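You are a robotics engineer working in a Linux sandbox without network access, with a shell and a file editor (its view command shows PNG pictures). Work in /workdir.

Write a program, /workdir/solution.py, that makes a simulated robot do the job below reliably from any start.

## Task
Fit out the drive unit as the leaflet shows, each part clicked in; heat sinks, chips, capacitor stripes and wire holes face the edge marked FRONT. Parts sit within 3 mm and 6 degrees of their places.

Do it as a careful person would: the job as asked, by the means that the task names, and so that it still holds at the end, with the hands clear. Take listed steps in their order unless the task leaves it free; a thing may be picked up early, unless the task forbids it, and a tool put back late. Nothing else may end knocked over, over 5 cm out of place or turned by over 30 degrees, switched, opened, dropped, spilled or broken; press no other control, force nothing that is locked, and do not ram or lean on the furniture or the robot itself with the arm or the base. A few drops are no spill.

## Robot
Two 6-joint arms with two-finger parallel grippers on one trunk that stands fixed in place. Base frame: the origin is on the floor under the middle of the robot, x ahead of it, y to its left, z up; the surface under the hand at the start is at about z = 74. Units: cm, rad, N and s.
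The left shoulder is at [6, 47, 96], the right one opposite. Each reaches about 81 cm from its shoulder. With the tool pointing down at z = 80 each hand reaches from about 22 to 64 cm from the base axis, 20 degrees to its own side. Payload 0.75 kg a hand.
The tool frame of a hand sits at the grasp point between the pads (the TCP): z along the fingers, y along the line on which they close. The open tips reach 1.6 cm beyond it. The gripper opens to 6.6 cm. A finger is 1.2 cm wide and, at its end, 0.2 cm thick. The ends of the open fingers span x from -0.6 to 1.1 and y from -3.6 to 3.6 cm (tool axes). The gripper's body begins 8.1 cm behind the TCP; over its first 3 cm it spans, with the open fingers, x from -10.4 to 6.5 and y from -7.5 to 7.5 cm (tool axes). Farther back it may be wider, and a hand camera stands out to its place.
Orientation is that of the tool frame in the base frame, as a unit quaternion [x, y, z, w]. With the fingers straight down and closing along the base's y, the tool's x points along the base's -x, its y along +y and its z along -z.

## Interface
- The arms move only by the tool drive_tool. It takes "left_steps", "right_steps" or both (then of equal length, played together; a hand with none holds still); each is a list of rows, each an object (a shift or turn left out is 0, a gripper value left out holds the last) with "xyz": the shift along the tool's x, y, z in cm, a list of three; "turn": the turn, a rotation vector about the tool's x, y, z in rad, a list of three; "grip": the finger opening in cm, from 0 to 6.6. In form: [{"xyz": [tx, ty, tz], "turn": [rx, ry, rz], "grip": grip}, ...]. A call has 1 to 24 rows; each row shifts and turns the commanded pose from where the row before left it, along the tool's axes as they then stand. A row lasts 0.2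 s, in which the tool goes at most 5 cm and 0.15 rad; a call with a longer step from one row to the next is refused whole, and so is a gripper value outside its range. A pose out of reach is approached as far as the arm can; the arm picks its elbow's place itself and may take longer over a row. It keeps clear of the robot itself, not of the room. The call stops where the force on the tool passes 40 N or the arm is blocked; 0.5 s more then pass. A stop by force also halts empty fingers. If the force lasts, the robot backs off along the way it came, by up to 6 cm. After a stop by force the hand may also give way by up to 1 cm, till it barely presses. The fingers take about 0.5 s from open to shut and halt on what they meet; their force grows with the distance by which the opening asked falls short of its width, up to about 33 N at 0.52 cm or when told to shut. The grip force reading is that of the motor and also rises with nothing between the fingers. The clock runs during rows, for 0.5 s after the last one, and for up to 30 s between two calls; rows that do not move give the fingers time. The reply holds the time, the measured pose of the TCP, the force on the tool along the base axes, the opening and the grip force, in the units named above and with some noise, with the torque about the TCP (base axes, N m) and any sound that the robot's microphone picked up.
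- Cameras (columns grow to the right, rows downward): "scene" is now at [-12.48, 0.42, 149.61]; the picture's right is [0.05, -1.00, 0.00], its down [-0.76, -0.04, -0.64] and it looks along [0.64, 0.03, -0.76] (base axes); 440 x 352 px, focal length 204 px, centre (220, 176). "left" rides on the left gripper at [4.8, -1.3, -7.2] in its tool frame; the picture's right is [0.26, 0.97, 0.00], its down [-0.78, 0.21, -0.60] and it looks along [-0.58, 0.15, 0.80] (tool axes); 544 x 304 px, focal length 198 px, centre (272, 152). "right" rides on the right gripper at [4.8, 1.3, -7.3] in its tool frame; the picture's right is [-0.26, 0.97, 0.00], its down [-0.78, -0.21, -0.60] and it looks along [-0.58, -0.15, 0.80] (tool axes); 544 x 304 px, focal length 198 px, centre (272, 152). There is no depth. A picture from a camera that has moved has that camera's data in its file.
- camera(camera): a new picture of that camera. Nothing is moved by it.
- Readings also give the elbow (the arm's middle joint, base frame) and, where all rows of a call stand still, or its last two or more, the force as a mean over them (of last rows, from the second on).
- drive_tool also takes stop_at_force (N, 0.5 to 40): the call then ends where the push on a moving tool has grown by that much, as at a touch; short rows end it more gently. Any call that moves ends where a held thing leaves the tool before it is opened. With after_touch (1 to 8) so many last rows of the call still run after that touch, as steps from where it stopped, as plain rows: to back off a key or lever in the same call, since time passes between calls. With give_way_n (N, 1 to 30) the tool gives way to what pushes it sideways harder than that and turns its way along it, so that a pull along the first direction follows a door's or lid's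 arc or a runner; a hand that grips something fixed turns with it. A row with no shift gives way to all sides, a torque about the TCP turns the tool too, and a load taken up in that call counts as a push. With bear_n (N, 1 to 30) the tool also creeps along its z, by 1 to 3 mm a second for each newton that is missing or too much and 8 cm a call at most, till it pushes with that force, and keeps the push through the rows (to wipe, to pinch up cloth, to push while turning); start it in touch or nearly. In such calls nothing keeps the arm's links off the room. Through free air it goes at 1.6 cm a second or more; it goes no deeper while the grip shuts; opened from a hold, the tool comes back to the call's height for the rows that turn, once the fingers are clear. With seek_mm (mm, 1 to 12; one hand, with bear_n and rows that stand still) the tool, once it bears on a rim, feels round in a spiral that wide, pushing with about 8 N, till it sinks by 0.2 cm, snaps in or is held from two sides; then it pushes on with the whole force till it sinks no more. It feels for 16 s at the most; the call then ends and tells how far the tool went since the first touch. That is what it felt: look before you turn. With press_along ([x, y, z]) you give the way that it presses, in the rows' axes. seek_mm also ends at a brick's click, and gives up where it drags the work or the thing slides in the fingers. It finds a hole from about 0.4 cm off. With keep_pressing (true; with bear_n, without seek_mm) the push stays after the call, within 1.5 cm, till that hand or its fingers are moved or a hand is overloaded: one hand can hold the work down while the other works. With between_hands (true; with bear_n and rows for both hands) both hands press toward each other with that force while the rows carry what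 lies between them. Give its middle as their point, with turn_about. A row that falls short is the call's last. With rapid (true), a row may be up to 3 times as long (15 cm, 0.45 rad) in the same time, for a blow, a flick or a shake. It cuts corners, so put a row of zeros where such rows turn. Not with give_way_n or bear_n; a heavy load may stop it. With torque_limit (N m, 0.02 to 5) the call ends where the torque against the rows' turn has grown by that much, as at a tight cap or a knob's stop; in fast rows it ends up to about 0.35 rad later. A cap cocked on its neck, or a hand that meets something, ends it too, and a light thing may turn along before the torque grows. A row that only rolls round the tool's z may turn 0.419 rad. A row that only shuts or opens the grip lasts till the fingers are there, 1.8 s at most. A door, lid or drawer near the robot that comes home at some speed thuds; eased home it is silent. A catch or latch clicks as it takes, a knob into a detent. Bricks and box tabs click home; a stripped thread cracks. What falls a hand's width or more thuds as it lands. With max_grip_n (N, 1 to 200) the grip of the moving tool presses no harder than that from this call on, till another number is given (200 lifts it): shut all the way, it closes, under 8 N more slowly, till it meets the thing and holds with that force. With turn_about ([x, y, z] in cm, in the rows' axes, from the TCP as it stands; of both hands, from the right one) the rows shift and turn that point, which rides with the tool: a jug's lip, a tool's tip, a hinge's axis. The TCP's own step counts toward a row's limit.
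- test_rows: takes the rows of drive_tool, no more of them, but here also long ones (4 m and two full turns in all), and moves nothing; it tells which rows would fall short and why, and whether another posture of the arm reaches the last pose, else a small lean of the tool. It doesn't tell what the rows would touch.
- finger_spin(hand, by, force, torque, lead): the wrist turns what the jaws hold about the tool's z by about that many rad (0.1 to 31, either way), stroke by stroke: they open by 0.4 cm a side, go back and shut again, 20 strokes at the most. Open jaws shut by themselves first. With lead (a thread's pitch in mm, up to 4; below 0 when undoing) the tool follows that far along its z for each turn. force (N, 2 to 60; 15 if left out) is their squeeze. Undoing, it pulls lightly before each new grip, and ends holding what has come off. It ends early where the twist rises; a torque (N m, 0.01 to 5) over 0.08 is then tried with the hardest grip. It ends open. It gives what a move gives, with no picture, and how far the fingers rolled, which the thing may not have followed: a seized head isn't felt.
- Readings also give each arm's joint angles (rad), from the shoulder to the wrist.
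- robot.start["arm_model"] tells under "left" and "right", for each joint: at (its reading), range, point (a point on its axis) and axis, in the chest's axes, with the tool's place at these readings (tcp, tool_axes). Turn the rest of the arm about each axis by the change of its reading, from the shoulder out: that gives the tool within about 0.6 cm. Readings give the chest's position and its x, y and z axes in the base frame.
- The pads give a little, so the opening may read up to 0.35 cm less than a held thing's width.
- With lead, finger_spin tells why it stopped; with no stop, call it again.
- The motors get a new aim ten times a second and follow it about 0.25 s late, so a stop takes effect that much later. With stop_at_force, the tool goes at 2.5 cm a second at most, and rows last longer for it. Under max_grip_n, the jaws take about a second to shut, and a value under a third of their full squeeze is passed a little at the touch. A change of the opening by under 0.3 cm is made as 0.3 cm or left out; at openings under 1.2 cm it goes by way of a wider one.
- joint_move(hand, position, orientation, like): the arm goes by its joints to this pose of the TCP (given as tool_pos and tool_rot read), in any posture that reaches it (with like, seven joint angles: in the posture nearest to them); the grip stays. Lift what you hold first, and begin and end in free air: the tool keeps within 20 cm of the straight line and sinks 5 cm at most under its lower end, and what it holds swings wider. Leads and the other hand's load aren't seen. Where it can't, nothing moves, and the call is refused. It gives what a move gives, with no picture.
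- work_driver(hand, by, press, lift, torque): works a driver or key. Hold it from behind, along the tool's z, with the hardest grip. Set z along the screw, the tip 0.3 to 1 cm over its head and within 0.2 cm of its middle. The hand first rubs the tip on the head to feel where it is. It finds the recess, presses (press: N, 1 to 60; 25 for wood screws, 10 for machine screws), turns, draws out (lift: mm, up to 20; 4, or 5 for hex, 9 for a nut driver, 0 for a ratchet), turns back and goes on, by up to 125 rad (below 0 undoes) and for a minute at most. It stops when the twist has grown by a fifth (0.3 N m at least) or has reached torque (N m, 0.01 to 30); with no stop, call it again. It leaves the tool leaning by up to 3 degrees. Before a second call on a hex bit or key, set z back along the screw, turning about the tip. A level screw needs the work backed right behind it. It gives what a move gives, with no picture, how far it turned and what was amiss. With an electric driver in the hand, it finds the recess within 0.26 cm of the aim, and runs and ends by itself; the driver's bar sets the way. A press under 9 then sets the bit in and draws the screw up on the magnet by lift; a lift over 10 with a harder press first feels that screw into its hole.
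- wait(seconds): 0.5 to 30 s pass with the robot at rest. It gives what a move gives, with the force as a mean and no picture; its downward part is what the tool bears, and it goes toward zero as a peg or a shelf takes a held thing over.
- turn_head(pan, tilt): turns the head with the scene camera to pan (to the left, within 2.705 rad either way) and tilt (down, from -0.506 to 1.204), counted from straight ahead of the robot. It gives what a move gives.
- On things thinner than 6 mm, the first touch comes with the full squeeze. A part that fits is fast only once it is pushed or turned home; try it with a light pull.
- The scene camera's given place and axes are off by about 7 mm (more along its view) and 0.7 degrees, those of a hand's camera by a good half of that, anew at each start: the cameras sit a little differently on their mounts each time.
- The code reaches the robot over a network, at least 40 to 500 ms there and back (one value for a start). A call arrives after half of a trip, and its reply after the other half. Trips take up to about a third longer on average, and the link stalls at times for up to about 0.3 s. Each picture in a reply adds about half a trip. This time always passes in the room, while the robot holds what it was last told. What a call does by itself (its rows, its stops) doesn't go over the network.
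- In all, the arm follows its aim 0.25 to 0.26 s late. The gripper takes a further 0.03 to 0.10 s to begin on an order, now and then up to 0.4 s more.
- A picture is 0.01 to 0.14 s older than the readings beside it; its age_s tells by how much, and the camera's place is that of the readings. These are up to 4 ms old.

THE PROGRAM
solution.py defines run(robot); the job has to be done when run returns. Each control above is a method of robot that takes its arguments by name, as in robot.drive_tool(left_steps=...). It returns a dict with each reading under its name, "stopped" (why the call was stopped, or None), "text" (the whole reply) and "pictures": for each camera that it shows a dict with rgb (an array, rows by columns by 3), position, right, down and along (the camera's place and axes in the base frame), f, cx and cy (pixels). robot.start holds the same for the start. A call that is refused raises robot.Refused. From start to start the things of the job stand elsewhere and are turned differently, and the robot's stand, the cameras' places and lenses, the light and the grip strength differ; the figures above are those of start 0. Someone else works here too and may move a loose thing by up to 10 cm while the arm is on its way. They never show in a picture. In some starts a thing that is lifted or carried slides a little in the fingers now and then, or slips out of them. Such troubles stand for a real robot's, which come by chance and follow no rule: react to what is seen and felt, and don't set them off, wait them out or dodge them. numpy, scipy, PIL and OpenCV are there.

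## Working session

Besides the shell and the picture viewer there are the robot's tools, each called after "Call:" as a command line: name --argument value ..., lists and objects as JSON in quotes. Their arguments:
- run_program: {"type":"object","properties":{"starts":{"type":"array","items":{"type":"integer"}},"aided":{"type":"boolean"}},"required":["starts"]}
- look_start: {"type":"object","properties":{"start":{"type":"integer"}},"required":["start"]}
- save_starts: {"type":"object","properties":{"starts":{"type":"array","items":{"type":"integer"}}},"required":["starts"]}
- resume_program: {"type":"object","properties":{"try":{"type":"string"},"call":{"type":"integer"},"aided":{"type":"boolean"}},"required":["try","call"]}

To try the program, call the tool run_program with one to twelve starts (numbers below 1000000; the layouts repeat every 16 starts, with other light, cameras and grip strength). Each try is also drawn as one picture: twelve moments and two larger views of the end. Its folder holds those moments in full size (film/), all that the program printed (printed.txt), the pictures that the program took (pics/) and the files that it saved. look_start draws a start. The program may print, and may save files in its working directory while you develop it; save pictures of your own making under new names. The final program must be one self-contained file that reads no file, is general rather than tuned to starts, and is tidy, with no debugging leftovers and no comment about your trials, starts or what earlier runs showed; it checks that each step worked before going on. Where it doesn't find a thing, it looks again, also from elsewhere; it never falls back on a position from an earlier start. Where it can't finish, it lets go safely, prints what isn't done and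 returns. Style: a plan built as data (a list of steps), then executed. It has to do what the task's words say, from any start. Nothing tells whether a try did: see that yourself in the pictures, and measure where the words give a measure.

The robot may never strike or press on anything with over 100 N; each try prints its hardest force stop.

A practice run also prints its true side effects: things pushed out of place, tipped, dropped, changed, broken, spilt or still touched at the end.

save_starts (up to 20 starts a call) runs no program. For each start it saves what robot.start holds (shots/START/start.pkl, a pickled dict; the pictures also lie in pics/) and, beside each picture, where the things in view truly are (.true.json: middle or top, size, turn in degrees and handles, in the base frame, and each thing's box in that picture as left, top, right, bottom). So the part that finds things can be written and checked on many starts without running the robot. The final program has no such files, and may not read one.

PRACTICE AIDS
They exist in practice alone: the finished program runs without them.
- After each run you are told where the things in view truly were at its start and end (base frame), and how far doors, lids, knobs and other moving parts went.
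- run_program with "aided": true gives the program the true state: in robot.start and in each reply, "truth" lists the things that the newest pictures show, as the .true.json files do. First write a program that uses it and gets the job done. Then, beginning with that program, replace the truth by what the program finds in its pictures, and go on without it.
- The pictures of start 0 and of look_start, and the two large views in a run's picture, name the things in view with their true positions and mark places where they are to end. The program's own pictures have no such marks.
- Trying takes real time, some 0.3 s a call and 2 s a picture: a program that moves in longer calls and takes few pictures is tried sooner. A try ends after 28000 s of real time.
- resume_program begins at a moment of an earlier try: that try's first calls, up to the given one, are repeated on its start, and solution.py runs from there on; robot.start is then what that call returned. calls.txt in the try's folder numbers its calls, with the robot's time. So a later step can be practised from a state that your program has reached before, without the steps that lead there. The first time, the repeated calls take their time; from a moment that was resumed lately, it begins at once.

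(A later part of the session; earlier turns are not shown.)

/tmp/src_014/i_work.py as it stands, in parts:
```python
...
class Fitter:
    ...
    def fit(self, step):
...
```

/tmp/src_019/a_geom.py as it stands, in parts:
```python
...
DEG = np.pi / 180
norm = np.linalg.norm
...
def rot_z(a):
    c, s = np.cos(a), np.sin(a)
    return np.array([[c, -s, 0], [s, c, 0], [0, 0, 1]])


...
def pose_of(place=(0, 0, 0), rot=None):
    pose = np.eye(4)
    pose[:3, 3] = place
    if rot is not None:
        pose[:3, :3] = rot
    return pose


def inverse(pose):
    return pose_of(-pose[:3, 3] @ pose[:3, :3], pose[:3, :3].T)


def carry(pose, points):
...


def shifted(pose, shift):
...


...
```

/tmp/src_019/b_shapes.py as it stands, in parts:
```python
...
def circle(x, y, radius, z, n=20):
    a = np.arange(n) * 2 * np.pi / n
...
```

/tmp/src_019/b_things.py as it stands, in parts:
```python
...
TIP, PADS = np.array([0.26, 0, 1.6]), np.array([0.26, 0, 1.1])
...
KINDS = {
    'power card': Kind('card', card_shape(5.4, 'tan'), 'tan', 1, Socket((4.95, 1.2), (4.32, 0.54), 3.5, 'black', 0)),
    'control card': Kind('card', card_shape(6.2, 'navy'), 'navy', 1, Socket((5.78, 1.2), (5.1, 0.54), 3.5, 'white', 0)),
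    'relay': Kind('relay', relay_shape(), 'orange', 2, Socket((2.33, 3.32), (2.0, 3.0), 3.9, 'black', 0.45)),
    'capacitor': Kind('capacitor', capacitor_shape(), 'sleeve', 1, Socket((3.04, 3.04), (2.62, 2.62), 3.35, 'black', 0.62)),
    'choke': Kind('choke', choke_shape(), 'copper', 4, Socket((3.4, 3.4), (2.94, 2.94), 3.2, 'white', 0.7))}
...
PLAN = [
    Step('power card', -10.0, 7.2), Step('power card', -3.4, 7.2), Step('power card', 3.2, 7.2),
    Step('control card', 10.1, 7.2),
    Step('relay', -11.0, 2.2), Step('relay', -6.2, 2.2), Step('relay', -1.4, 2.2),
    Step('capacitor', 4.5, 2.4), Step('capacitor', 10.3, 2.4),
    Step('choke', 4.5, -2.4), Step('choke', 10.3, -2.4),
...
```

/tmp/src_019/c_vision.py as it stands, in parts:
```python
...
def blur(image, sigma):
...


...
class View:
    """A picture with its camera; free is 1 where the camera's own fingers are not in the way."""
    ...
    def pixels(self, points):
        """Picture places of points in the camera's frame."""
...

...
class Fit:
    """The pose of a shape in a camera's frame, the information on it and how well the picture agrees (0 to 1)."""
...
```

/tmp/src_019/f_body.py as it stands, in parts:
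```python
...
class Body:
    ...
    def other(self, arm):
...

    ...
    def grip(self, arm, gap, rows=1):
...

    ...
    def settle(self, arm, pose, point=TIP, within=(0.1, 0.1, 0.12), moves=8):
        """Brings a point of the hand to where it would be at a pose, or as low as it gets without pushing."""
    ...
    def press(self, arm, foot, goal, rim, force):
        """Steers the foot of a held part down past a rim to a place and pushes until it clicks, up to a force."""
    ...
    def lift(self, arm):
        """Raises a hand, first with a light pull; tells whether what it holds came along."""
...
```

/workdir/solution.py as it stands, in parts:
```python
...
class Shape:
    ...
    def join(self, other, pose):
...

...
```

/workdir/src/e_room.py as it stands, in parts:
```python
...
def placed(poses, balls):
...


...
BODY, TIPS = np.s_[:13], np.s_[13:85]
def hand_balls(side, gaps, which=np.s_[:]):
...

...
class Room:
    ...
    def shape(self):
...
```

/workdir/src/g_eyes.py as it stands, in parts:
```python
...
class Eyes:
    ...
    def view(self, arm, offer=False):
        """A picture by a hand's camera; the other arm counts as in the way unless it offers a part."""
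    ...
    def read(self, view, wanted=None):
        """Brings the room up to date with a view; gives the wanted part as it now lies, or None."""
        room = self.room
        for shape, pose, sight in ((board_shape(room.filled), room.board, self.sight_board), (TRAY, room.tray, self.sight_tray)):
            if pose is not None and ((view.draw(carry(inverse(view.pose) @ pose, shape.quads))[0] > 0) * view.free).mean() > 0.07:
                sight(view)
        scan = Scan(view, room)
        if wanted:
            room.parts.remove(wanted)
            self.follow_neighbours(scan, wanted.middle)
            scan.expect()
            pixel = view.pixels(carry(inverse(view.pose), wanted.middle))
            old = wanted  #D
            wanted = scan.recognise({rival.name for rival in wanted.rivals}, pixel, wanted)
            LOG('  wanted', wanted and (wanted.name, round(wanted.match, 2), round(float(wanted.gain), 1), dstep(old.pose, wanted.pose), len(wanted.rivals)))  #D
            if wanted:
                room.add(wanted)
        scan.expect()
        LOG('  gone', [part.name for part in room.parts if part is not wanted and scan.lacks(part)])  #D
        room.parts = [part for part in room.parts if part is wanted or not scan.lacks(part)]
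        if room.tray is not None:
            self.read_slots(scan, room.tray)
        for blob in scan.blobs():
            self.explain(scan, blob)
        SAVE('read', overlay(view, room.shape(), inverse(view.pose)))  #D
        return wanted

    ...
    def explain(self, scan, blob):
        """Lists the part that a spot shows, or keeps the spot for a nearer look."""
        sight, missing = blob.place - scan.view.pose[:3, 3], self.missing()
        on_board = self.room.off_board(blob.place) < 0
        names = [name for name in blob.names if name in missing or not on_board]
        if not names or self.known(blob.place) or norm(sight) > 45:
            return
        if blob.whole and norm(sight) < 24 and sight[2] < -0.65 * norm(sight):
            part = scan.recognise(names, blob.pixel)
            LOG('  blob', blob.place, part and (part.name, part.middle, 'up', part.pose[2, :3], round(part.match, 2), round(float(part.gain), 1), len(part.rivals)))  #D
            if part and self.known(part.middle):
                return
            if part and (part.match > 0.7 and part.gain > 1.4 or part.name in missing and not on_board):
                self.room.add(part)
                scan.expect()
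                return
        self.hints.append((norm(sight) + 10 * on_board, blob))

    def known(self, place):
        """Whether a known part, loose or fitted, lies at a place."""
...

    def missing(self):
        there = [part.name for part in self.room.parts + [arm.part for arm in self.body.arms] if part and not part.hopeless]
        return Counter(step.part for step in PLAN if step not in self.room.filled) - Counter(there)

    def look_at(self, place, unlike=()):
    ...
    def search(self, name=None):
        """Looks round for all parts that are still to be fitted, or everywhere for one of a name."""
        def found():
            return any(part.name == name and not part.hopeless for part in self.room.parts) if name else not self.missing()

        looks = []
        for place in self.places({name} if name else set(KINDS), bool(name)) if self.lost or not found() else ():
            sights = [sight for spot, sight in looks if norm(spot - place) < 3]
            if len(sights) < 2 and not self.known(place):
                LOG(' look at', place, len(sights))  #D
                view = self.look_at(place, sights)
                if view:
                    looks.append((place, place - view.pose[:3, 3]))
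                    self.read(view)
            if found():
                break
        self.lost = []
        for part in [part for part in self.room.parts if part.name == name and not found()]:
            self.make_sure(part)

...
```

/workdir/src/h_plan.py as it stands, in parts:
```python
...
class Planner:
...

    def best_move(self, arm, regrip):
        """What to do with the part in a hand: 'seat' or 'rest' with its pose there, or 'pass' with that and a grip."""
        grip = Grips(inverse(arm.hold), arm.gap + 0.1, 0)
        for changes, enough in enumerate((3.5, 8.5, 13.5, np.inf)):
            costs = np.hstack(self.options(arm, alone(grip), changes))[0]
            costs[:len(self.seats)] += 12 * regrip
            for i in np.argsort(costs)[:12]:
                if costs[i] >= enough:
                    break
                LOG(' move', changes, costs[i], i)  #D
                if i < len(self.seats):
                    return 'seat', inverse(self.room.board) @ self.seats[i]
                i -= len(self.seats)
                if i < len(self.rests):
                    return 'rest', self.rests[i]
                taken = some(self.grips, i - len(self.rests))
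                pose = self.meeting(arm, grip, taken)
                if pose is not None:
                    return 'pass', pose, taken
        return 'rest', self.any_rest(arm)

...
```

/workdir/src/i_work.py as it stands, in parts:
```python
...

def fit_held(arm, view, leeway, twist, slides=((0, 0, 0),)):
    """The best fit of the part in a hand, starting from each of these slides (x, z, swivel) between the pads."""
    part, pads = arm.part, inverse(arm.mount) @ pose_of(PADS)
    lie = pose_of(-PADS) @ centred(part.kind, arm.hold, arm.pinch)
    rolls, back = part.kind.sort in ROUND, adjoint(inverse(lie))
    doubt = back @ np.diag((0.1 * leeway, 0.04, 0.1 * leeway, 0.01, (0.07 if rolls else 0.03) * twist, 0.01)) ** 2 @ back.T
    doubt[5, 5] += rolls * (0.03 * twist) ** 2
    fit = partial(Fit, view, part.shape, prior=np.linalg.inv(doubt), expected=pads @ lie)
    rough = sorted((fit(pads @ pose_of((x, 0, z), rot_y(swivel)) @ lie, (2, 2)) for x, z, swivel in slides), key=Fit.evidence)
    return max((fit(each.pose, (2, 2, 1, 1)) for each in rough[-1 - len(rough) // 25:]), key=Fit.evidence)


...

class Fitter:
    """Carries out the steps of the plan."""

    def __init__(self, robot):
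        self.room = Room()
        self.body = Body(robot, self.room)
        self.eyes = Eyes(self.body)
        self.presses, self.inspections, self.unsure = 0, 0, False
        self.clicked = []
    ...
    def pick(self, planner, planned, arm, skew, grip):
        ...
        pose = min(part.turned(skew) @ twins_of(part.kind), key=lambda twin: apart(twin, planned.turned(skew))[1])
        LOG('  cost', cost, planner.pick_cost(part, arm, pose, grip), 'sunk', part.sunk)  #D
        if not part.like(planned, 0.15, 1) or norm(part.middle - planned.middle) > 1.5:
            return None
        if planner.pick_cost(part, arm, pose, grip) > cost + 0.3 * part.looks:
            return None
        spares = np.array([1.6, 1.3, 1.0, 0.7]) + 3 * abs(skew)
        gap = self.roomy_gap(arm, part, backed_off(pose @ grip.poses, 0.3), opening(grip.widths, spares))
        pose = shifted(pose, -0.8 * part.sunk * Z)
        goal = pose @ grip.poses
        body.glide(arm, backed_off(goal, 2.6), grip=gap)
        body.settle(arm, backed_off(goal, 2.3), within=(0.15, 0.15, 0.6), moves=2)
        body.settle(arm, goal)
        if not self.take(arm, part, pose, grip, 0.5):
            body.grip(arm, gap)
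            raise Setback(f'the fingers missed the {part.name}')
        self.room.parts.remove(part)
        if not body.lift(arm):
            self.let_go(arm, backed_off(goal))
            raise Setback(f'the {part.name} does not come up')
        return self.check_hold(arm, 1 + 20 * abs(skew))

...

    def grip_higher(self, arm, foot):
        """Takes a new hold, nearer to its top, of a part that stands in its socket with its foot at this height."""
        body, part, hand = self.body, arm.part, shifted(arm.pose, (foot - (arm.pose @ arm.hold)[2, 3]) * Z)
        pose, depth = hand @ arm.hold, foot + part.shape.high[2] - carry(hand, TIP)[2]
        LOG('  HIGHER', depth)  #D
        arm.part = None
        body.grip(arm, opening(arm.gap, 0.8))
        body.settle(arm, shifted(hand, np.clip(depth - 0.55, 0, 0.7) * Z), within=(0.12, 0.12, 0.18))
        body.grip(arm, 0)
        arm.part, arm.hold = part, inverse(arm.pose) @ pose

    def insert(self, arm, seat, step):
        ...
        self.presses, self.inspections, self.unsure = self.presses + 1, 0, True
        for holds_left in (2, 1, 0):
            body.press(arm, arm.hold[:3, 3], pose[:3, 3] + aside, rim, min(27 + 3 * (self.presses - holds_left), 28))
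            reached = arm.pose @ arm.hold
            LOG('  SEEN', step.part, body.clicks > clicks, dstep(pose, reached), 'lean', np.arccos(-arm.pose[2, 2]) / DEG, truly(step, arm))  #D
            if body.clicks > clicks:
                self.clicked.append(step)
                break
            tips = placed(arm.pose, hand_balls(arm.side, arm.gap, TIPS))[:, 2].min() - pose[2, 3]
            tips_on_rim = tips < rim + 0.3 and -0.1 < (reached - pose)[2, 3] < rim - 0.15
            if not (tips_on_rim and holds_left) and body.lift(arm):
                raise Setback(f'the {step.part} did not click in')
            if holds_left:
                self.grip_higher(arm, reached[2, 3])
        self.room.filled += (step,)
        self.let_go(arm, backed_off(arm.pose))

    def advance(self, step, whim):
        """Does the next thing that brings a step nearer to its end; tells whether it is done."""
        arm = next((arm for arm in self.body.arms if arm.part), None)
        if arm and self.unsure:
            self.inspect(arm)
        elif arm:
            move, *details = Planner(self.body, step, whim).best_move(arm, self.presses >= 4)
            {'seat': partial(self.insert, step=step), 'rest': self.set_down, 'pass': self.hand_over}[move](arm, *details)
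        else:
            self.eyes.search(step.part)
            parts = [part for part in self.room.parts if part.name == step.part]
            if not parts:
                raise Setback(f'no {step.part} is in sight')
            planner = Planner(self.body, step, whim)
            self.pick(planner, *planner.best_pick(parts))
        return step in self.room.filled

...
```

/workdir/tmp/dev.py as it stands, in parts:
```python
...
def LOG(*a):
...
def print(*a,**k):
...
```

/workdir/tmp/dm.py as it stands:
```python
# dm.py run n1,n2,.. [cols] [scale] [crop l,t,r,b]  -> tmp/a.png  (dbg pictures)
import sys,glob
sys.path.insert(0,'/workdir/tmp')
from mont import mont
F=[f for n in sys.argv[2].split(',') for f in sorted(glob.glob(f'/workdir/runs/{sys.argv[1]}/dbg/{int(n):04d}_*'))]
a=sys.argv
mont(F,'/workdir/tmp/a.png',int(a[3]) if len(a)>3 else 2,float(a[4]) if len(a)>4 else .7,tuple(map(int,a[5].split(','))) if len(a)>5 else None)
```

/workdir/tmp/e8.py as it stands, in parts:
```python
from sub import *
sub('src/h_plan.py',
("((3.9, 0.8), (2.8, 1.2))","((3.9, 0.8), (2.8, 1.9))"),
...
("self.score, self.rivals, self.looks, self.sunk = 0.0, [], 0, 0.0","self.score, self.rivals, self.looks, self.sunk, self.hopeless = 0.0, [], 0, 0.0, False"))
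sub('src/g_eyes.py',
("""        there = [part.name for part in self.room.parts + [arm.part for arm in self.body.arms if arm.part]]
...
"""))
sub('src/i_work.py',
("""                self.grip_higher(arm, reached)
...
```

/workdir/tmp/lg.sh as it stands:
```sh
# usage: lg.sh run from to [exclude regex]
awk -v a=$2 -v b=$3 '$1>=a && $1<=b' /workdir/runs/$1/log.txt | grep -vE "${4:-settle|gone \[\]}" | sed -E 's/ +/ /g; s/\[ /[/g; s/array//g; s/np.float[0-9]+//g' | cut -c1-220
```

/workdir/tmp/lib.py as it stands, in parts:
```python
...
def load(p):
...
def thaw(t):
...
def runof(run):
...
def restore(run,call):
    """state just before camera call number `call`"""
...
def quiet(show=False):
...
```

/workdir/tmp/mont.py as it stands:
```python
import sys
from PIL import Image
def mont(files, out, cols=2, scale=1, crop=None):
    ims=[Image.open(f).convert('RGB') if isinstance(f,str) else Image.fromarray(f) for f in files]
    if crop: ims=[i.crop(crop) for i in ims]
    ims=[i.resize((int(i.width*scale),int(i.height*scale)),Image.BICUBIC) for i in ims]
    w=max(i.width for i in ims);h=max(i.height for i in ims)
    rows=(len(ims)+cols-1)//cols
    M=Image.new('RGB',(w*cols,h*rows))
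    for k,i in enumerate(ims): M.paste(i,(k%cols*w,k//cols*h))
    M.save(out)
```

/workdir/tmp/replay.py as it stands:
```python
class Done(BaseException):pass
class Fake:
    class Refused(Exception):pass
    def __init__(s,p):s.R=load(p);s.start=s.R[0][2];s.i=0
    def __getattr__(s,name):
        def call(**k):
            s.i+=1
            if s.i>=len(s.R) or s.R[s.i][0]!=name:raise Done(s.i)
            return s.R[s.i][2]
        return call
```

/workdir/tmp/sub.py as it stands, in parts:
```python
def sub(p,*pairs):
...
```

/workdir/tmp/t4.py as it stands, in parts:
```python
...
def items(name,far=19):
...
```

View /workdir/tmp/a.png

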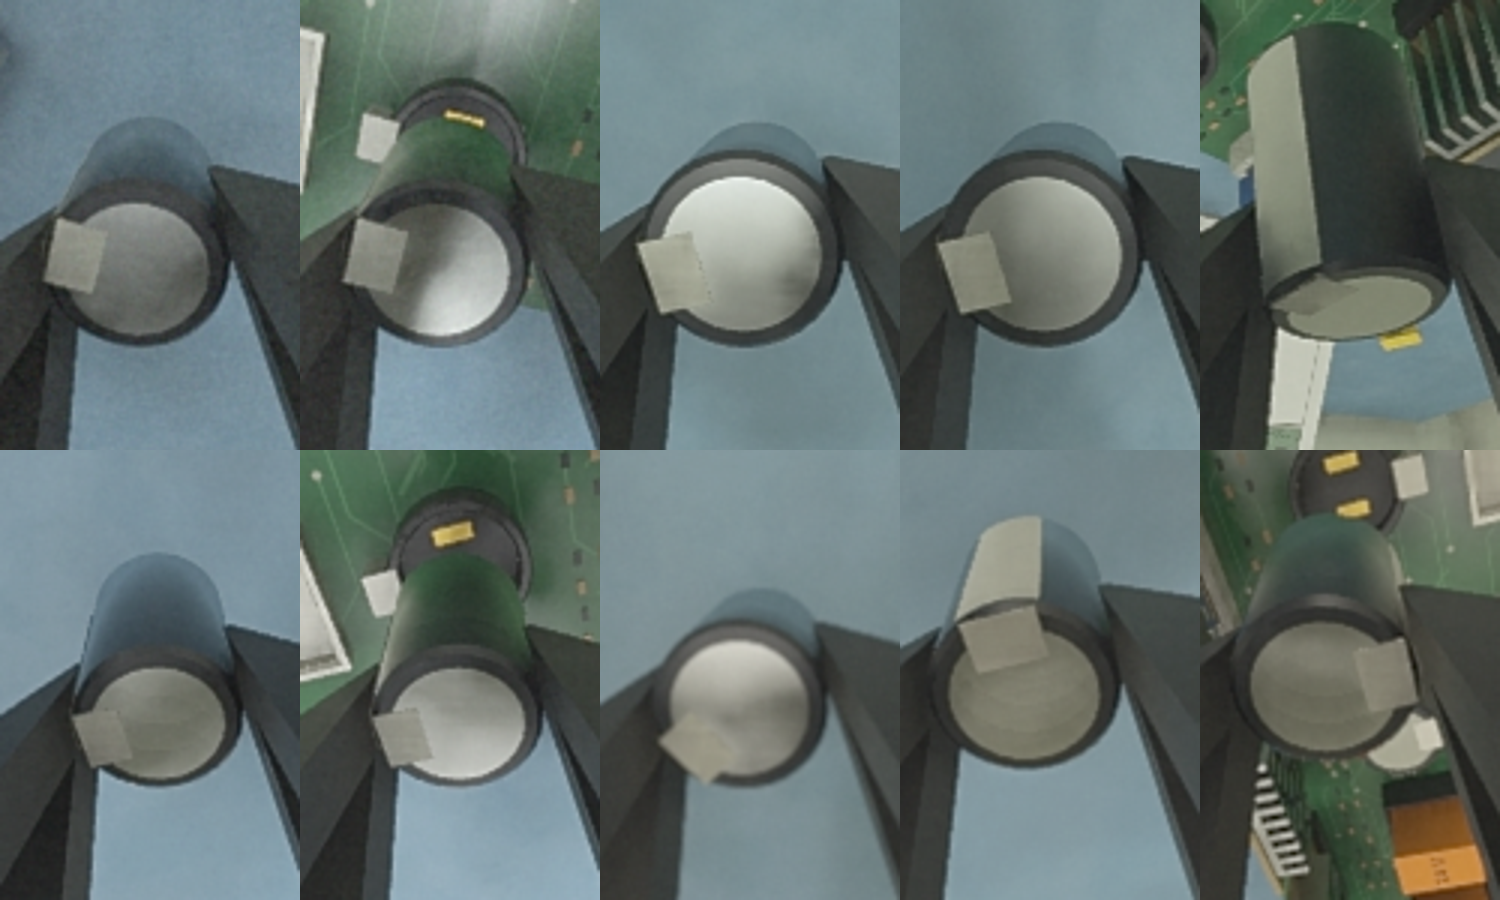

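```bash
cd /workdir && cat > tmp/d2.py <<'E'
exec(open('/workdir/tmp/lib.py').read());quiet()
import re
out=[]
for d in sorted(sum([glob.glob(f'/workdir/runs/{p}') for p in sys.argv[2:]],[])):
    run=d.split('/')[-1];fake,S=runof(run)
    seen=[(int(l.split()[0]),'True' in l,re.findall(r'([-\d.]+)\)?, \d+\)\]',l)) for l in open(d+'/log.txt') if 'SEEN capacitor' in l]
    for n in sorted(S):
        a=[{k:thaw(v) for k,v in x.items()} for x in S[n][3:]]
        if n+1>=len(fake.R):continue
        cam=fake.R[n+1][1].get('camera');a=a[cam=='right']
        if not a['part'] or a['part'].name!='capacitor':continue
        F=restore(run,n+1);arm=F.arm;v=F.eyes.view(arm)
        f=fit_held(arm,v,.4,.4)
        nxt=[s for s in seen if s[0]>n and not any(n<m<s[0]-1 for m in S)]
        out.append((run,n+1,v.rgb,(v.f,v.cx,v.cy),f.pose,float(nxt[0][2][0]) if nxt and nxt[0][1] and nxt[0][2] else None))
pickle.dump(out,open(sys.argv[1],'wb'))
E
(timeout 570 python3 tmp/d2.py /tmp/cap1.pkl '019_*' '018_start[13]*' &  timeout 570 python3 tmp/d2.py /tmp/cap2.pkl '016_*' '018_start2*'; wait)
cat > tmp/d3.py <<'E'
exec(open('/workdir/tmp/lib.py').read());quiet()
def stripe(view,pose,R=1.08,H=26):
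    places=view.pixels(carry(pose,circle(0,0,R,4.0,360)))-0.5
    light=np.log(cv2.remap(view.rgb.astype('f'),places.astype('f')[None],None,cv2.INTER_LINEAR)[0].sum(1)+60)
    rise=np.roll(light,-4)-np.roll(light,4)
    a,b=np.roll(rise,H),-np.roll(rise,-H)
    s=cv2.GaussianBlur((a+b+np.minimum(a,b))[None],(9,1),2)[0]/3
    i=s.argmax();o=np.delete(np.roll(s,20-i),np.s_[:41]).max()
    return (i-270+180)%360-180,s[i],o
E=[]
for run,n,rgb,(f,cx,cy),pose,t in pickle.load(open('/tmp/cap1.pkl','rb'))+pickle.load(open('/tmp/cap2.pkl','rb')):
    v=View.__new__(View);v.rgb,v.f,v.cx,v.cy=rgb,f,cx,cy
    c=inverse(pose)[:3,3]-4*Z;r=stripe(v,pose)
    if t is not None:E.append((t,r[0],r[1]))
    if abs(r[0]-(t or 0))>2.5 or r[1]<.3 or (t and abs(t)>2.5):print(run,n,'cos %.2f'%(c[2]/norm(c)),'%d %.2f %.2f'%r,t)
E=np.array(E);k=E[:,2]>.25;print(len(E),k.sum(),E[k,0].std(),(E[k,0]-E[k,1]).std(),(E[k,0]-E[k,1]).mean())
E
python3 tmp/d3.py
```

```text
018_start16 413 cos 0.51 -1 0.27 0.06 None
018_start16 415 cos 0.51 -1 0.13 0.12 None
018_start16 417 cos 0.51 -3 0.13 0.07 -3.0
019_start32 433 cos 0.50 11 0.34 0.15 None
019_start32 435 cos 0.51 8 0.23 0.16 9.0
019_start34 529 cos 0.81 2 0.28 0.11 None
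019_start35 421 cos 0.32 4 0.16 0.06 None
019_start35 423 cos 0.31 3 0.14 0.11 None
019_start35 425 cos 0.32 127 0.34 0.19 -1.0
019_start38 360 cos 0.86 1 0.80 0.07 3.0
019_start40 634 cos 0.77 -3 0.73 0.13 None
019_start40 669 cos 0.55 -3 0.68 0.14 None
019_start41 366 cos 0.54 -3 0.61 0.20 None
019_start41 404 cos 0.68 -3 0.55 0.11 -3.0
019_start42 314 cos 0.83 0 0.29 0.08 None
019_start42 354 cos 0.52 2 0.19 0.08 None
019_start42 358 cos 0.53 0 0.25 0.07 0.0
019_start47 328 cos 0.86 -39 0.29 0.22 None
019_start47 330 cos 0.86 -41 0.28 0.23 None
016_start0 684 cos 0.47 2 0.18 0.12 None
016_start0 686 cos 0.47 0 0.11 0.07 -3.0
016_start13 385 cos 0.66 -3 0.66 0.09 None
016_start3 330 cos 0.25 3 0.51 0.07 None
016_start3 332 cos 0.26 4 0.44 0.10 None
016_start3 334 cos 0.26 4 0.39 0.15 1.0
016_start3 423 cos 0.31 3 0.34 0.10 None
016_start3 425 cos 0.30 145 0.33 0.15 None
016_start3 427 cos 0.31 48 0.46 0.17 -1.0
016_start9 368 cos 0.56 -4 0.54 0.24 None
016_start9 370 cos 0.56 -3 0.54 0.43 None
016_start9 416 cos 0.68 -3 0.61 0.12 None
016_start9 418 cos 0.67 -4 0.52 0.18 None
018_start24 337 cos 0.68 2 0.17 0.05 None
018_start24 370 cos 0.58 -3 0.69 0.15 None
018_start26 456 cos 0.54 0 0.29 0.06 None
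62 59 1.184987002911765 17.680021656009547 -2.5762711864406778
```

```bash
cd /workdir && sh tmp/lg.sh 019_start42 700 1780 'settle|gone \[\]|press|board|<<|look at|None$|tray' | grep -E "4-way|SETBACK|wanted|plan" | head -30; grep -h " blob " runs/019_*/log.txt | grep -v None | sed -E 's/.*\((.[a-z0-9 -]*.), array.*\), ([0-9.]+), ([-0-9.]+), ([0-9]+)\)/\2 \3 \1/' | sort -n | awk '$1<0.72' | tr '\n' ';'
```

```text
726 1209 STEP Step(part='4-way terminal block', x=9.0, y=-7.2) cpu 68.56
726 1209 plan 0 0.56 pick 0.1 skew 0.0 right close[0. 1. 0.] along[0. 0. -1.] tip[0. 0. 1.3]
728 1212 wanted ('4-way terminal block', 0.77, 1.3, ([-0.9 , 0.16, 2.67, -2.19, -179.64, 0.15]), 3)
728 1212 make sure 4-way terminal block [1.0, 0.99, 0.98]
730 1215 wanted ('4-way terminal block', 0.8, 1.2, ([-0.1 , 0.04, -0.02, 0.32, -0.75, -0.34]), 3)
730 1215 make sure 4-way terminal block [1.0, 0.98, 0.89]
742 1238 blob [48.31 -15.7 77.9 ] ('4-way terminal block', ([48.9 , -14.96, 75.7 ]), 'up', ([-0.23, 0.08, 0.97]), 0.56, 1.2, 1)
781 1310 blob [33.44 -14.98 77.9 ] ('4-way terminal block', ([34.14, -15.44, 76.03]), 'up', ([-0.25, 0.95, 0.21]), 0.63, 1.5, 3)
862 1466 SETBACK no 4-way terminal block is in sight
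948 1625 blob [39.07 0.88 77.9 ] ('4-way terminal block', ([39.03, 0.25, 81.38]), 'up', ([1. , 0. , -0.01]), 0.59, 0.9, 2)
982 1698 SETBACK no 4-way terminal block is in sight
988 1708 blob [48.44 -16.76 77.9 ] ('4-way terminal block', ([48.12, -17.54, 75.08]), 'up', ([-0.18, 0.21, 0.96]), 0.75, 1.3, 1)
1005 1737 blob [32.95 -14.37 77.9 ] ('4-way terminal block', ([33.09, -14.7 , 76.88]), 'up', ([-0.12, 0.08, -0.99]), 0.7, 2.0, 4)
1005 1737 plan 1 7.6 pick 3.58 skew 0.0 left close[1. 0. 0.] along[0. -0.61 0.79] tip[0. -0.3 2.2]
1008 1747 SETBACK the 4-way terminal block is not where it was
1062 1852 blob [50.69 -10.5 77.9 ] ('4-way terminal block', ([50.34, -10.47, 75.09]), 'up', ([-0.11, 0.07, -0.99]), 0.75, 1.0, 1)
1150 2019 SETBACK no 4-way terminal block is in sight
1156 2031 blob [48.39 -16.71 77.9 ] ('4-way terminal block', ([48.12, -18.35, 75.89]), 'up', ([0.99, 0.15, -0.03]), 0.69, 1.3, 3)
1173 2060 blob [33.01 -14.37 77.9 ] ('4-way terminal block', ([32.99, -14.19, 78.45]), 'up', ([0.1 , 0.04, -0.99]), 0.63, 2.0, 3)
1224 2160 blob [39.17 0.95 77.9 ] ('4-way terminal block', ([39.04, 0.09, 81.43]), 'up', ([1. , 0.01, -0. ]), 0.61, 1.0, 1)
1247 2212 blob [44. -18.73 77.9 ] ('4-way terminal block', ([44.36, -18.87, 78.28]), 'up', ([0.18, 0.98, -0.06]), 0.58, 1.0, 3)
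1253 2221 blob [50.6 -9.51 77.9 ] ('4-way terminal block', ([50.73, -10.21, 77.31]), 'up', ([-0.28, -0.1 , 0.96]), 0.67, 1.0, 1)
1273 2253 SETBACK no 4-way terminal block is in sight
1287 2276 blob [32.44 -14.43 77.9 ] ('4-way terminal block', ([32.81, -14.25, 78.49]), 'up', ([-0. , 0.02, -1. ]), 0.67, 2.0, 5)
1376 2459 blob [50.58 -9.59 77.9 ] ('4-way terminal block', ([50.59, -10.7 , 75.88]), 'up', ([0.09, -0.14, -0.99]), 0.69, 1.0, 2)
1396 2491 SETBACK no 4-way terminal block is in sight
1400 2500 blob [48.26 -15.49 77.9 ] ('4-way terminal block', ([49.01, -15.39, 75.33]), 'up', ([-0.18, 0.05, 0.98]), 0.6, 1.2, 1)
1461 2610 blob [41.2 -17.7 77.9] ('4-way terminal block', ([40.97, -18.19, 75.66]), 'up', ([0.12, -0.3 , 0.94]), 0.56, 1.2, 1)
1524 2726 SETBACK no 4-way terminal block is in sight
1532 2738 blob [48.55 -16.61 77.9 ] ('4-way terminal block', ([48.09, -17.67, 74.62]), 'up', ([0.06, -0.27, 0.96]), 0.61, 1.1, 1)
0.55 1.0 '5-way terminal block';0.56 1.2 '4-way terminal block';0.56 1.2 '4-way terminal block';0.57 1.5 '4-way terminal block';0.57 1.9 '4-way terminal block';0.58 1.0 '4-way terminal block';0.58 1.1 '4-way terminal block';0.59 0.9 '4-way terminal block';0.6 1.2 '4-way terminal block';0.61 1.0 '4-way terminal block';0.61 1.1 '4-way terminal block';0.63 1.5 '4-way terminal block';0.63 2.0 '4-way terminal block';0.66 2.5 'control card';0.67 1.0 '4-way terminal block';0.67 2.0 '4-way terminal block';0.67 2.0 '4-way terminal block';0.69 1.0 '4-way terminal block';0.69 1.3 '4-way terminal block';0.7 2.0 '4-way terminal block';0.71 2.0 '4-way terminal block';0.71 4.3 'relay';
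```

```bash
cd /workdir && cat tmp/c8.py; sh tmp/lg.sh 019_start47 440 470 'settle|gone \[\]|press|board|look at|None$|tray'; ls runs/019_start47/dbg | awk -F_ '$1>=440 && $1<=470' | tr '\n' ' '
```

```text
exec(open('/workdir/tmp/lib.py').read())
quiet()
run,name=sys.argv[1],sys.argv[3]
for n in map(int,sys.argv[2].split(',')):
    F=restore(run,n);step=[s for s in PLAN if s.part==name and s not in F.room.filled][0];pl=Planner(F.body,step);g=pl.grips
    for part in [p for p in F.room.parts if p.name==name]:
      print(n,part.middle,part.sunk,part.pose[:3,:3].T.ravel(),[(p.name,p.middle) for p in F.room.parts if norm(p.middle-part.middle)<8 and p is not part])
      for a in F.body.arms:
        for sk in (0,-18,18,-36,36):
            c=pl.picking(part,a,part.turned(sk*DEG)[None],g)[0]
            if not np.isfinite(c).any():continue
            print(' ',a.name,sk,'pickable',np.isfinite(c).sum(),[round(float((c+pl.finishing(a,k)).min()),1) for k in range(4)])
            for ax in range(3):
                m=np.flatnonzero((np.abs(g.poses[:,ax,1])>0.9)&np.isfinite(c));t=(c+pl.finishing(a,2))[m]
                if len(m) and not sk:i=m[t.argmin()];print('     ',gname(g,i),'pick %.1f own %.1f total %.1f'%(c[i],g.costs[i],t.min()))
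    print([(a.name,round(float(pl.finishing(a,0).min()),1)) for a in F.body.arms],F.room.leaflet[0].pose[:3,3])
443 710 wanted ('blue fuse', 0.9, 2.3, ([0.12, -0.36, -0.09, 1.74, 0.2 , 0.45]), 1)
443 710 cost 0.36 0.43 sunk 0.46
449 719 shut 3.17 3.24 [0.13 -0.09 -0.04 -0.13 0.04 -0.27]
453 724 hold firm 0.75 1780 loose 0.78 1791 [-0. -0.03 -0.01 0.11 0.07 0.34]
453 724 move 1 7.45 56
455 733 << ['stopped in row 5 (left hand): the held thing left the tool; the commanded pose is now the measured one']
455 733 SETBACK stopped in row 5 (left hand): the held thing left the tool; the commanded pose is now the measured one
461 741 blob [73.1 21.25 75.5 ] ('blue fuse', ([73.82, 20.76, 74.25]), 'up', ([0. , 1. , 0.01]), 0.81, 4.1, 1)
461 741 SETBACK no grip leads from the blue fuse to its socket
0443_read.jpg 0453_hold.jpg 0457_read.jpg 0459_read.jpg 0461_read.jpg 0465_read.jpg 0468_read.jpg 
```

```bash
cd /workdir; python3 tmp/c8.py 019_start47 443,465 'blue fuse'; python3 tmp/dm.py 019_start47 443,453,461,465 2 0.6
```

```text
443 [55.44  6.87 74.43] 0.10810542756540542 [-0.08  1.    0.   -0.01 -0.    1.    1.    0.08  0.01] []
  left 0 pickable 12 [inf, 12.1, 12.1, 12.1]
      close[ 0.  0. -1.] along[-0.38 -0.92  0.  ] tip[0.8 0.  1.6] pick 0.4 own 4.4 total 12.1
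  left 18 pickable 13 [inf, 11.7, 11.7, 11.7]
  left -36 pickable 6 [inf, 6.9, 6.9, 6.9]
  left 36 pickable 7 [inf, 11.9, 11.9, 11.9]
[('left', 0.1), ('right', 0.3)] [77.37 -8.24 83.07]
465 [73.82 20.76 74.43] 0.17393541609041563 [ 0.52  0.85  0.   -0.01  0.    1.    0.85 -0.52  0.01] []
[('left', 0.1), ('right', 0.3)] [77.37 -8.24 83.07]
```

View /workdir/tmp/a.png

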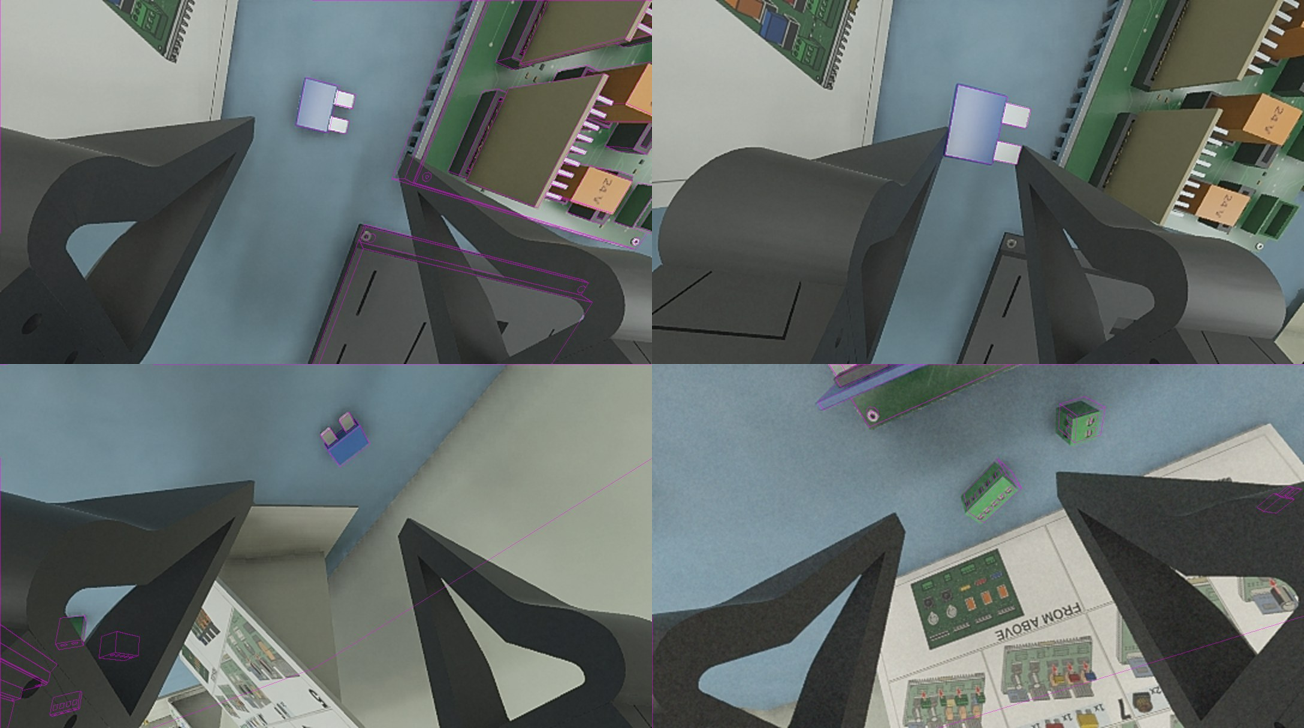

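```bash
cd /workdir; sh tmp/lg.sh 019_start40 760 800 'gone \[\]|press|board|look at|None$|tray' | head -42;  sh tmp/lg.sh 019_start40 868 892 'gone \[\]|press|board|look at|None$|tray' | head -30
```

```text
761 1040 << ['heard: snap']
763 1041 SEEN choke True [-0.05 -0.05 0.08 -0.54 -0.5 -0.12] lean 15.65 [('true', ([0.02, -0.16, 0.1 ]), 0.0, 1)]
765 1044 STEP Step(part='blue fuse', x=-11.0, y=-2.5) cpu 56.83
765 1044 plan 1 5.06 pick 0.12 skew 0.0 left close[-1. 0. 0.] along[0. -1. 0.] tip[0. -0.2 2.2]
768 1053 wanted ('blue fuse', 0.84, 4.0, ([0.03, -0.29, -0.07, 0.03, 0.62, 0.1 ]), 1)
768 1053 cost 0.12 0.13 sunk 0.29
769 1056 settle [0.09 0.03 -0.21] [-0.19 -0.09 -0.49]
769 1056 settle [0.09 0.03 -2.51] [-0.19 -0.09 -0.49]
770 1058 settle [-0.09 -0. 0.02] [0.14 -0.19 0.14]
771 1058 shut 0.0 2.84 [0.16 0.06 0.11 -0.16 -0.14 0.25]
772 1060 SETBACK the fingers missed the blue fuse
773 1063 plan 1 5.14 pick 0.13 skew 0.0 left close[-1. 0. 0.] along[0. -1. 0.] tip[0. -0.2 2.2]
775 1066 wanted ('blue fuse', 0.92, 4.2, ([-1.12, -0.17, -0.09, -0.12, 1.85, -0.08]), 1)
775 1066 cost 0.13 0.12 sunk 0.17
776 1068 settle [0.01 0.08 -0.11] [-0.01 -0.17 -0.05]
776 1068 settle [0.01 0.08 -2.41] [-0.01 -0.17 -0.05]
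777 1070 settle [0. -0. -0.22] [-0.04 -0.01 0.11]
778 1071 settle [0. -0.01 -0.02] [-0.04 -0.01 0.11]
779 1073 shut 0.0 2.84 [0.01 0.16 -0.11 -0.15 -0.11 -0.07]
780 1074 SETBACK the fingers missed the blue fuse
781 1077 plan 1 5.89 pick 0.12 skew 0.0 left close[-1. 0. 0.] along[0. -1. 0.] tip[0. -0.2 2.2]
783 1080 wanted ('blue fuse', 0.91, 4.2, ([-2.07, -0.26, -0.01, 0.09, 0.78, 0. ]), 1)
783 1080 cost 0.12 0.12 sunk 0.26
783 1080 plan 1 5.81 pick 0.12 skew 0.0 left close[-1. 0. 0.] along[0. -1. 0.] tip[0. -0.2 2.2]
785 1084 wanted ('blue fuse', 0.87, 4.0, ([0.02, -0.32, -0.01, 0.32, 0.06, -0.17]), 1)
785 1084 cost 0.12 0.13 sunk 0.34
786 1087 settle [-0.04 0.06 -0.36] [0.21 -0.01 0.67]
786 1087 settle [-0.03 0.06 -2.66] [0.21 -0.01 0.67]
787 1089 settle [0.07 0.11 0.02] [-0.48 0.18 0.01]
788 1089 settle [0.11 -0.14 0.2 ] [-0.6 -0.42 0. ]
789 1090 settle [0.01 0.01 0.26] [-0.38 0.12 -0.06]
790 1091 settle [-0.01 0.04 0.26] [-0.41 0.28 -0.06]
791 1092 settle [0.05 -0.08 0.2 ] [-0.54 0.08 -0.06]
792 1094 shut 2.79 2.84 [-0.01 0.16 -0.33 0.58 0.16 -0.57]
795 1097 hold firm 0.85 1436 loose 0.85 1440 [0. 0. 0. 0.06 -0.02 -0.01]
795 1097 move 1 5.02 405
795 1097 meeting 0.77 [32.85 13.23 83.19]
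798 1104 hold firm 0.69 978 loose 0.65 979 [-0.02 -0.07 -0.05 0.36 -0.06 -0.04]
800 1109 offered 0.78 [0.24 -0.14 0.17 0.08 0.43 -0.03]
869 1210 SEEN red fuse True [-0.02 -0.02 -0.02 -0.8 0.48 0.26] lean 15.02 [('true', ([-0. , -0.29, 0.05]), 0.0, 0)]
871 1214 STEP Step(part='yellow fuse', x=-1.4, y=-2.5) cpu 73.61
871 1214 plan 1 8.86 pick 0.57 skew 0.0 left close[1. 0. 0.] along[0. -0.97 -0.26] tip[0. -0.2 2.2]
874 1223 wanted ('yellow fuse', 0.91, 3.5, ([-0.04, -0.22, 0.08, -0.91, 0.17, -0.11]), 1)
874 1223 cost 0.57 0.52 sunk 0.2
875 1226 settle [-0.01 0.3 -0.46] [0.5 0.05 -0.19]
876 1226 settle [0.04 -0.07 -0.36] [-0.26 0.27 -0.05]
876 1226 settle [0.3 0.02 -2.65] [-0.26 0.27 -0.05]
877 1228 settle [0.09 -0.01 -0.02] [-0.11 0.18 -0.15]
878 1229 shut 0.0 2.84 [0.06 0.05 0.11 -0.18 -0.13 0.16]
879 1231 SETBACK the fingers missed the yellow fuse
880 1233 plan 1 8.82 pick 0.52 skew 0.0 left close[1. 0. 0.] along[0. -0.97 -0.26] tip[0. -0.2 2.2]
882 1236 wanted ('yellow fuse', 0.94, 3.4, ([0.91, -0.15, -0.04, 1.02, -0.39, -0.23]), 1)
882 1236 cost 0.52 0.84 sunk 0.17
883 1238 settle [-0.2 0.03 -0.46] [0.49 -0.09 0.12]
884 1239 settle [-0.12 -0.02 -0.34] [0.24 -0.02 0.2 ]
884 1239 settle [0.16 0.08 -2.62] [0.24 -0.02 0.2 ]
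885 1241 settle [0.21 0.12 -0.06] [-0.34 0.22 -0.22]
886 1242 settle [-0.09 0.22 -0.07] [0.28 -0.02 -0.14]
887 1243 settle [0.02 -0.02 0.12] [-0.23 0.13 0.03]
888 1244 shut 2.75 2.84 [0.25 0.14 -0.01 0.16 -0.26 0.67]
891 1247 hold firm 0.84 2781 loose 0.83 2798 [-0. 0. 0.01 -2.29 -0.04 -0. ]
```

```bash
cd /workdir && cat > tmp/e1.py <<'E'
from sub import *
sub('src/i_work.py',
('''def fit_held(arm, view, leeway''','''def stripe_turn(view, pose):
    """How far round its black ring the bright end of a capacitor's stripe lies from where a pose has it, if that is much."""
    places = view.pixels(carry(pose, circle(0, 0, 1.08, 4.0, 360))) - 0.5
    light = np.log(cv2.remap(view.rgb.astype('f'), places.astype('f')[None], None, cv2.INTER_LINEAR)[0].sum(1) + 60)
    rise = np.roll(light, -4) - np.roll(light, 4)
    sight = inverse(pose)[:3, 3] - 4 * Z
    angles = np.arange(-180, 180) if sight[2] > 0.42 * norm(sight) else np.arange(-20, 21)
    edges = np.array([rise[(angles + 244) % 360], -rise[(angles + 296) % 360]])
    scores = blur(edges.sum(0) + edges.min(0), 2.0).ravel()
    angle = angles[scores.argmax()]
    return angle * DEG * (abs(angle) > 4 and scores.max() > 0.5 + abs(angle) / 150 and sight[2] > 0.25 * norm(sight))


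def fit_held(arm, view, leeway'''),
('''    return max((fit(each.pose, (2, 2, 1, 1)) for each in rough[-1 - len(rough) // 25:]), key=Fit.evidence)
''','''    best = max((fit(each.pose, (2, 2, 1, 1)) for each in rough[-1 - len(rough) // 25:]), key=Fit.evidence)
    if part.kind.sort == 'capacitor':
        best.pose = best.pose @ pose_of(rot=rot_z(stripe_turn(view, best.pose)))
    return best
'''),
('''        pose = shifted(pose, -0.8 * part.sunk * Z)
        goal = pose @ grip.poses
''','''        pose = shifted(pose, -0.8 * part.sunk * Z)
        goal, heights = pose @ grip.poses, carry(pose, part.shape.corners)[:, 2]
'''),
('''        body.settle(arm, goal)
        if not self.take''','''        if np.ptp(heights) > 1.4:
            body.settle(arm, goal)
        else:
            # Beside a flat part the fingertips feel for the ground.
            spare = lowest_tip(arm, goal) - heights.min()
            body.settle(arm, shifted(goal, 0.4 * Z), within=(0.12, 0.12, 0.3))
            body.press(arm, TIP, carry(goal, TIP) - spare * Z, -1, 3)
            pose = shifted(pose, np.clip((arm.pose - goal)[2, 3] + spare, -0.8, 0.4) * Z)
        if not self.take'''),
('''class Fitter:''','''def lowest_tip(arm, pose):
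    return placed(pose, hand_balls(arm.side, arm.gap, TIPS))[:, 2].min()


class Fitter:'''),
('''    def grip_higher(self, arm, foot):
        """Takes a new hold, nearer to its top, of a part that stands in its socket with its foot at this height."""
        body, part, hand = self.body, arm.part, shifted(arm.pose, (foot - (arm.pose @ arm.hold)[2, 3]) * Z)
        pose, depth = hand @ arm.hold, foot + part.shape.high[2] - carry(hand, TIP)[2]
        LOG('  HIGHER', depth)  #D
''','''    def grip_anew(self, arm, foot):
        """Takes a new hold, nearer to the middle of its top, of a part that stands in its socket with its foot here."""
        body, part, hand = self.body, arm.part, shifted(arm.pose, (foot[2] - (arm.pose @ arm.hold)[2, 3]) * Z)
        pose, across = hand @ arm.hold, np.cross(hand[:3, 1], Z)
        rise = np.clip(foot[2] + part.shape.high[2] - carry(hand, TIP)[2] - 0.55, 0, 0.7) * (part.kind.sort != 'card')
        LOG('  HIGHER', rise, across @ (foot - carry(hand, PADS)))  #D
'''),
('''        body.settle(arm, shifted(hand, np.clip(depth - 0.55, 0, 0.7) * Z), within=(0.12, 0.12, 0.18))
''','''        body.settle(arm, shifted(hand, rise * Z + across @ (foot - carry(hand, PADS)) * across), within=(0.12, 0.12, 0.18))
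'''),
('''            tips = placed(arm.pose, hand_balls(arm.side, arm.gap, TIPS))[:, 2].min() - pose[2, 3]
            tips_on_rim = tips < rim + 0.3 and -0.1 < (reached - pose)[2, 3] < rim - 0.15
            if not (tips_on_rim and holds_left) and body.lift(arm):
''','''            entered = -0.1 < (reached - pose)[2, 3] < rim - 0.12
            poor_hold = lowest_tip(arm, arm.pose) < pose[2, 3] + rim + 0.3 or norm(carry(inverse(arm.hold), PADS)[:2]) > 1
            if not (entered and poor_hold and holds_left) and body.lift(arm):
'''),
('''self.grip_higher(arm, reached[2, 3])''','''self.grip_anew(arm, np.r_[pose[:2, 3], reached[2, 3]])'''))
sub('src/g_eyes.py',
('''        if wanted:
            room.parts.remove(wanted)
''','''        if wanted:
            too_many = self.listed() - self.needed()
            room.parts = [part for part in room.parts if part is not wanted and (
                part.name not in too_many or norm(part.middle - wanted.middle) > 6.5)]
'''),
('''            if part and self.known(part.middle):
                return
            if part and (part.match > 0.7 and part.gain > 1.4 or part.name in missing and not on_board):
''','''            if part and (self.known(part.middle) or part.name not in missing and self.near_alike(part)):
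                return
            if part and (part.match > 0.7 + 0.05 * on_board and part.gain > 1.4 or part.name in missing and not on_board):
'''),
('''    def missing(self):
        there = [part.name for part in self.room.parts + [arm.part for arm in self.body.arms] if part and not part.hopeless]
        return Counter(step.part for step in PLAN if step not in self.room.filled) - Counter(there)
''','''    def near_alike(self, part):
        return any(other.kind.paint == part.kind.paint and norm(other.middle - part.middle) < 4 for other in self.room.parts)

    def needed(self):
        return Counter(step.part for step in PLAN if step not in self.room.filled)

    def listed(self):
        return Counter(part.name for part in self.room.parts + [arm.part for arm in self.body.arms] if part and not part.hopeless)

    def missing(self):
        return self.needed() - self.listed()
'''),
('''        looks = []
        for place in self.places(''','''        if name and not found():
            # The part may have been taken for another of its colour.
            self.room.parts = [part for part in self.room.parts if part.name == name or part.kind.paint != KINDS[name].paint]
        looks = []
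        for place in self.places('''))
sub('src/i_work.py',('''            if not parts:
                raise''','''            if not parts:
                self.room.parts = []
                raise'''))
E
PYTHONPATH=tmp python3 tmp/e1.py && sh tmp/mk.sh && cat > tmp/d4.py <<'E'
exec(open('/workdir/tmp/lib.py').read());quiet()
for run,n,rgb,(f,cx,cy),pose,t in pickle.load(open('/tmp/cap1.pkl','rb'))+pickle.load(open('/tmp/cap2.pkl','rb')):
    v=View.__new__(View);v.rgb,v.f,v.cx,v.cy=rgb,f,cx,cy
    a=stripe_turn(v,pose)/DEG
    if a:print(run,n,a,t)
E
python3 tmp/d4.py; sh tmp/lg.sh 019_start34 270 420 'settle|gone \[\]|press|board|look at|None$|tray|<<' | cut -c1-150 | grep -E "SEEN|INSPECT|HIGHER|move|plan"
```

```text
019_start32 433 11.0 None
019_start32 435 8.0 9.0
019_start47 328 -39.0 None
019_start47 330 -41.0 None
283 426 SEEN relay False [0.07 -0.3 0.14 0.02 -0.62 -0.93] lean 50.89 [('true', ([0. , -0.2, 0.5]), 0.0, 14)]
290 438 INSPECTED [-0.05 0.56 0.45 5.33 0.28 -0.08]
290 438 move 1 4.43 1
316 472 SEEN relay False [-0.02 -0.03 0.74 0.1 -0.2 -1.25] lean 56.87 [('true', ([-0. , -0.1, 0.7]), -1.0, 8)]
323 484 INSPECTED [-0. -0.04 0.01 -0.76 -0.22 -0.51]
323 484 move 1 4.46 1
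352 521 SEEN relay False [0.06 -0.05 0.08 -0.03 -0.73 -1.37] lean 56.95 [('true', ([0.04, 0.01, 0.3 ]), -1.0, 22)]
352 521 HIGHER 1.81
383 553 SEEN relay False [0.04 -0.17 0.01 -0.54 -1.27 -1.85] lean 58.08 [('true', ([0.04, 0.11, 0.3 ]), -2.0, 22)]
389 564 INSPECTED [0.02 0.12 0.35 10.65 -0.08 0.18]
389 564 move 1 5.86 55
400 583 plan 0 3.38 pick 1.32 skew 0.0 left close[-1. 0. 0.] along[0. -0.61 -0.79] tip[0. -0.3 2.1]
411 612 plan 0 3.63 pick 0.71 skew 0.0 left close[-1. 0. 0.] along[0. -0.79 -0.61] tip[0. -0.4 2.2]
```

```bash
cd /workdir && cat > tmp/e2.py <<'E'
from sub import *
sub('src/h_plan.py',('def best_move(self, arm, regrip):','def best_move(self, arm, presses):'),('+= 12 * regrip','+= 0.8 * presses ** 2'))
sub('src/i_work.py',('best_move(arm, self.presses >= 4)','best_move(arm, self.presses)'))
E
PYTHONPATH=tmp python3 tmp/e2.py; sh tmp/mk.sh && python3 -c "exec(open('solution.py').read())"
cat > tmp/ck.py <<'E'
# true seat check from aided logs
import sys,glob,re
for d in sorted(glob.glob(f'/workdir/runs/{sys.argv[1]}_start*')):
    L=[l for l in open(d+'/log.txt') if 'SEEN' in l and 'True' in l];bad=[];w=0
    for l in L:
        m=re.findall(r"'true', array\(\[(.*?)\]\), (?:np.float64\()?([-\d.]+)\)?, (\d+)\)",l)
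        if not m:bad.append(l.split()[0]+' unseen');continue
        z=float(m[0][0].split(',')[2]);y,t=float(m[0][1]),int(m[0][2]);w=max(w,abs(y),t)
        if abs(z-.1)>.17 or abs(y)>4 or t>4:bad.append(' '.join(l.split()[:5])+str(m[0]))
    print(d[-12:],len(L),'worst deg',w,bad)
E
python3 tmp/ck.py 019
```

```text
/019_start32 18 worst deg 9.0 ["452 642 SEEN capacitor True('-0.1 , -0.14,  0.1 ', '9.0', '0')", '719 unseen', '793 unseen', '872 unseen']
/019_start34 18 worst deg 2 ['868 unseen', '909 unseen', '942 unseen']
/019_start35 18 worst deg 2.0 ['878 unseen', '906 unseen', '949 unseen']
/019_start37 18 worst deg 3 ['730 unseen', '763 unseen', '793 unseen']
/019_start38 18 worst deg 3 ['795 unseen']
/019_start40 18 worst deg 3 ['1013 unseen', '1054 unseen', '1084 unseen']
/019_start41 18 worst deg 3.0 ['690 unseen', '722 unseen', '754 unseen']
/019_start42 17 worst deg 6 ["107 178 SEEN power card(' 0.  , -0.94,  0.  ', '1.0', '6')", '695 unseen', '724 unseen']
/019_start44 18 worst deg 3 ['1053 unseen', '1083 unseen']
/019_start45 18 worst deg 4 ['683 unseen', '727 unseen', '785 unseen']
/019_start46 18 worst deg 3 ['751 unseen', '796 unseen', '833 unseen']
/019_start47 17 worst deg 2 ['1415 unseen']
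```

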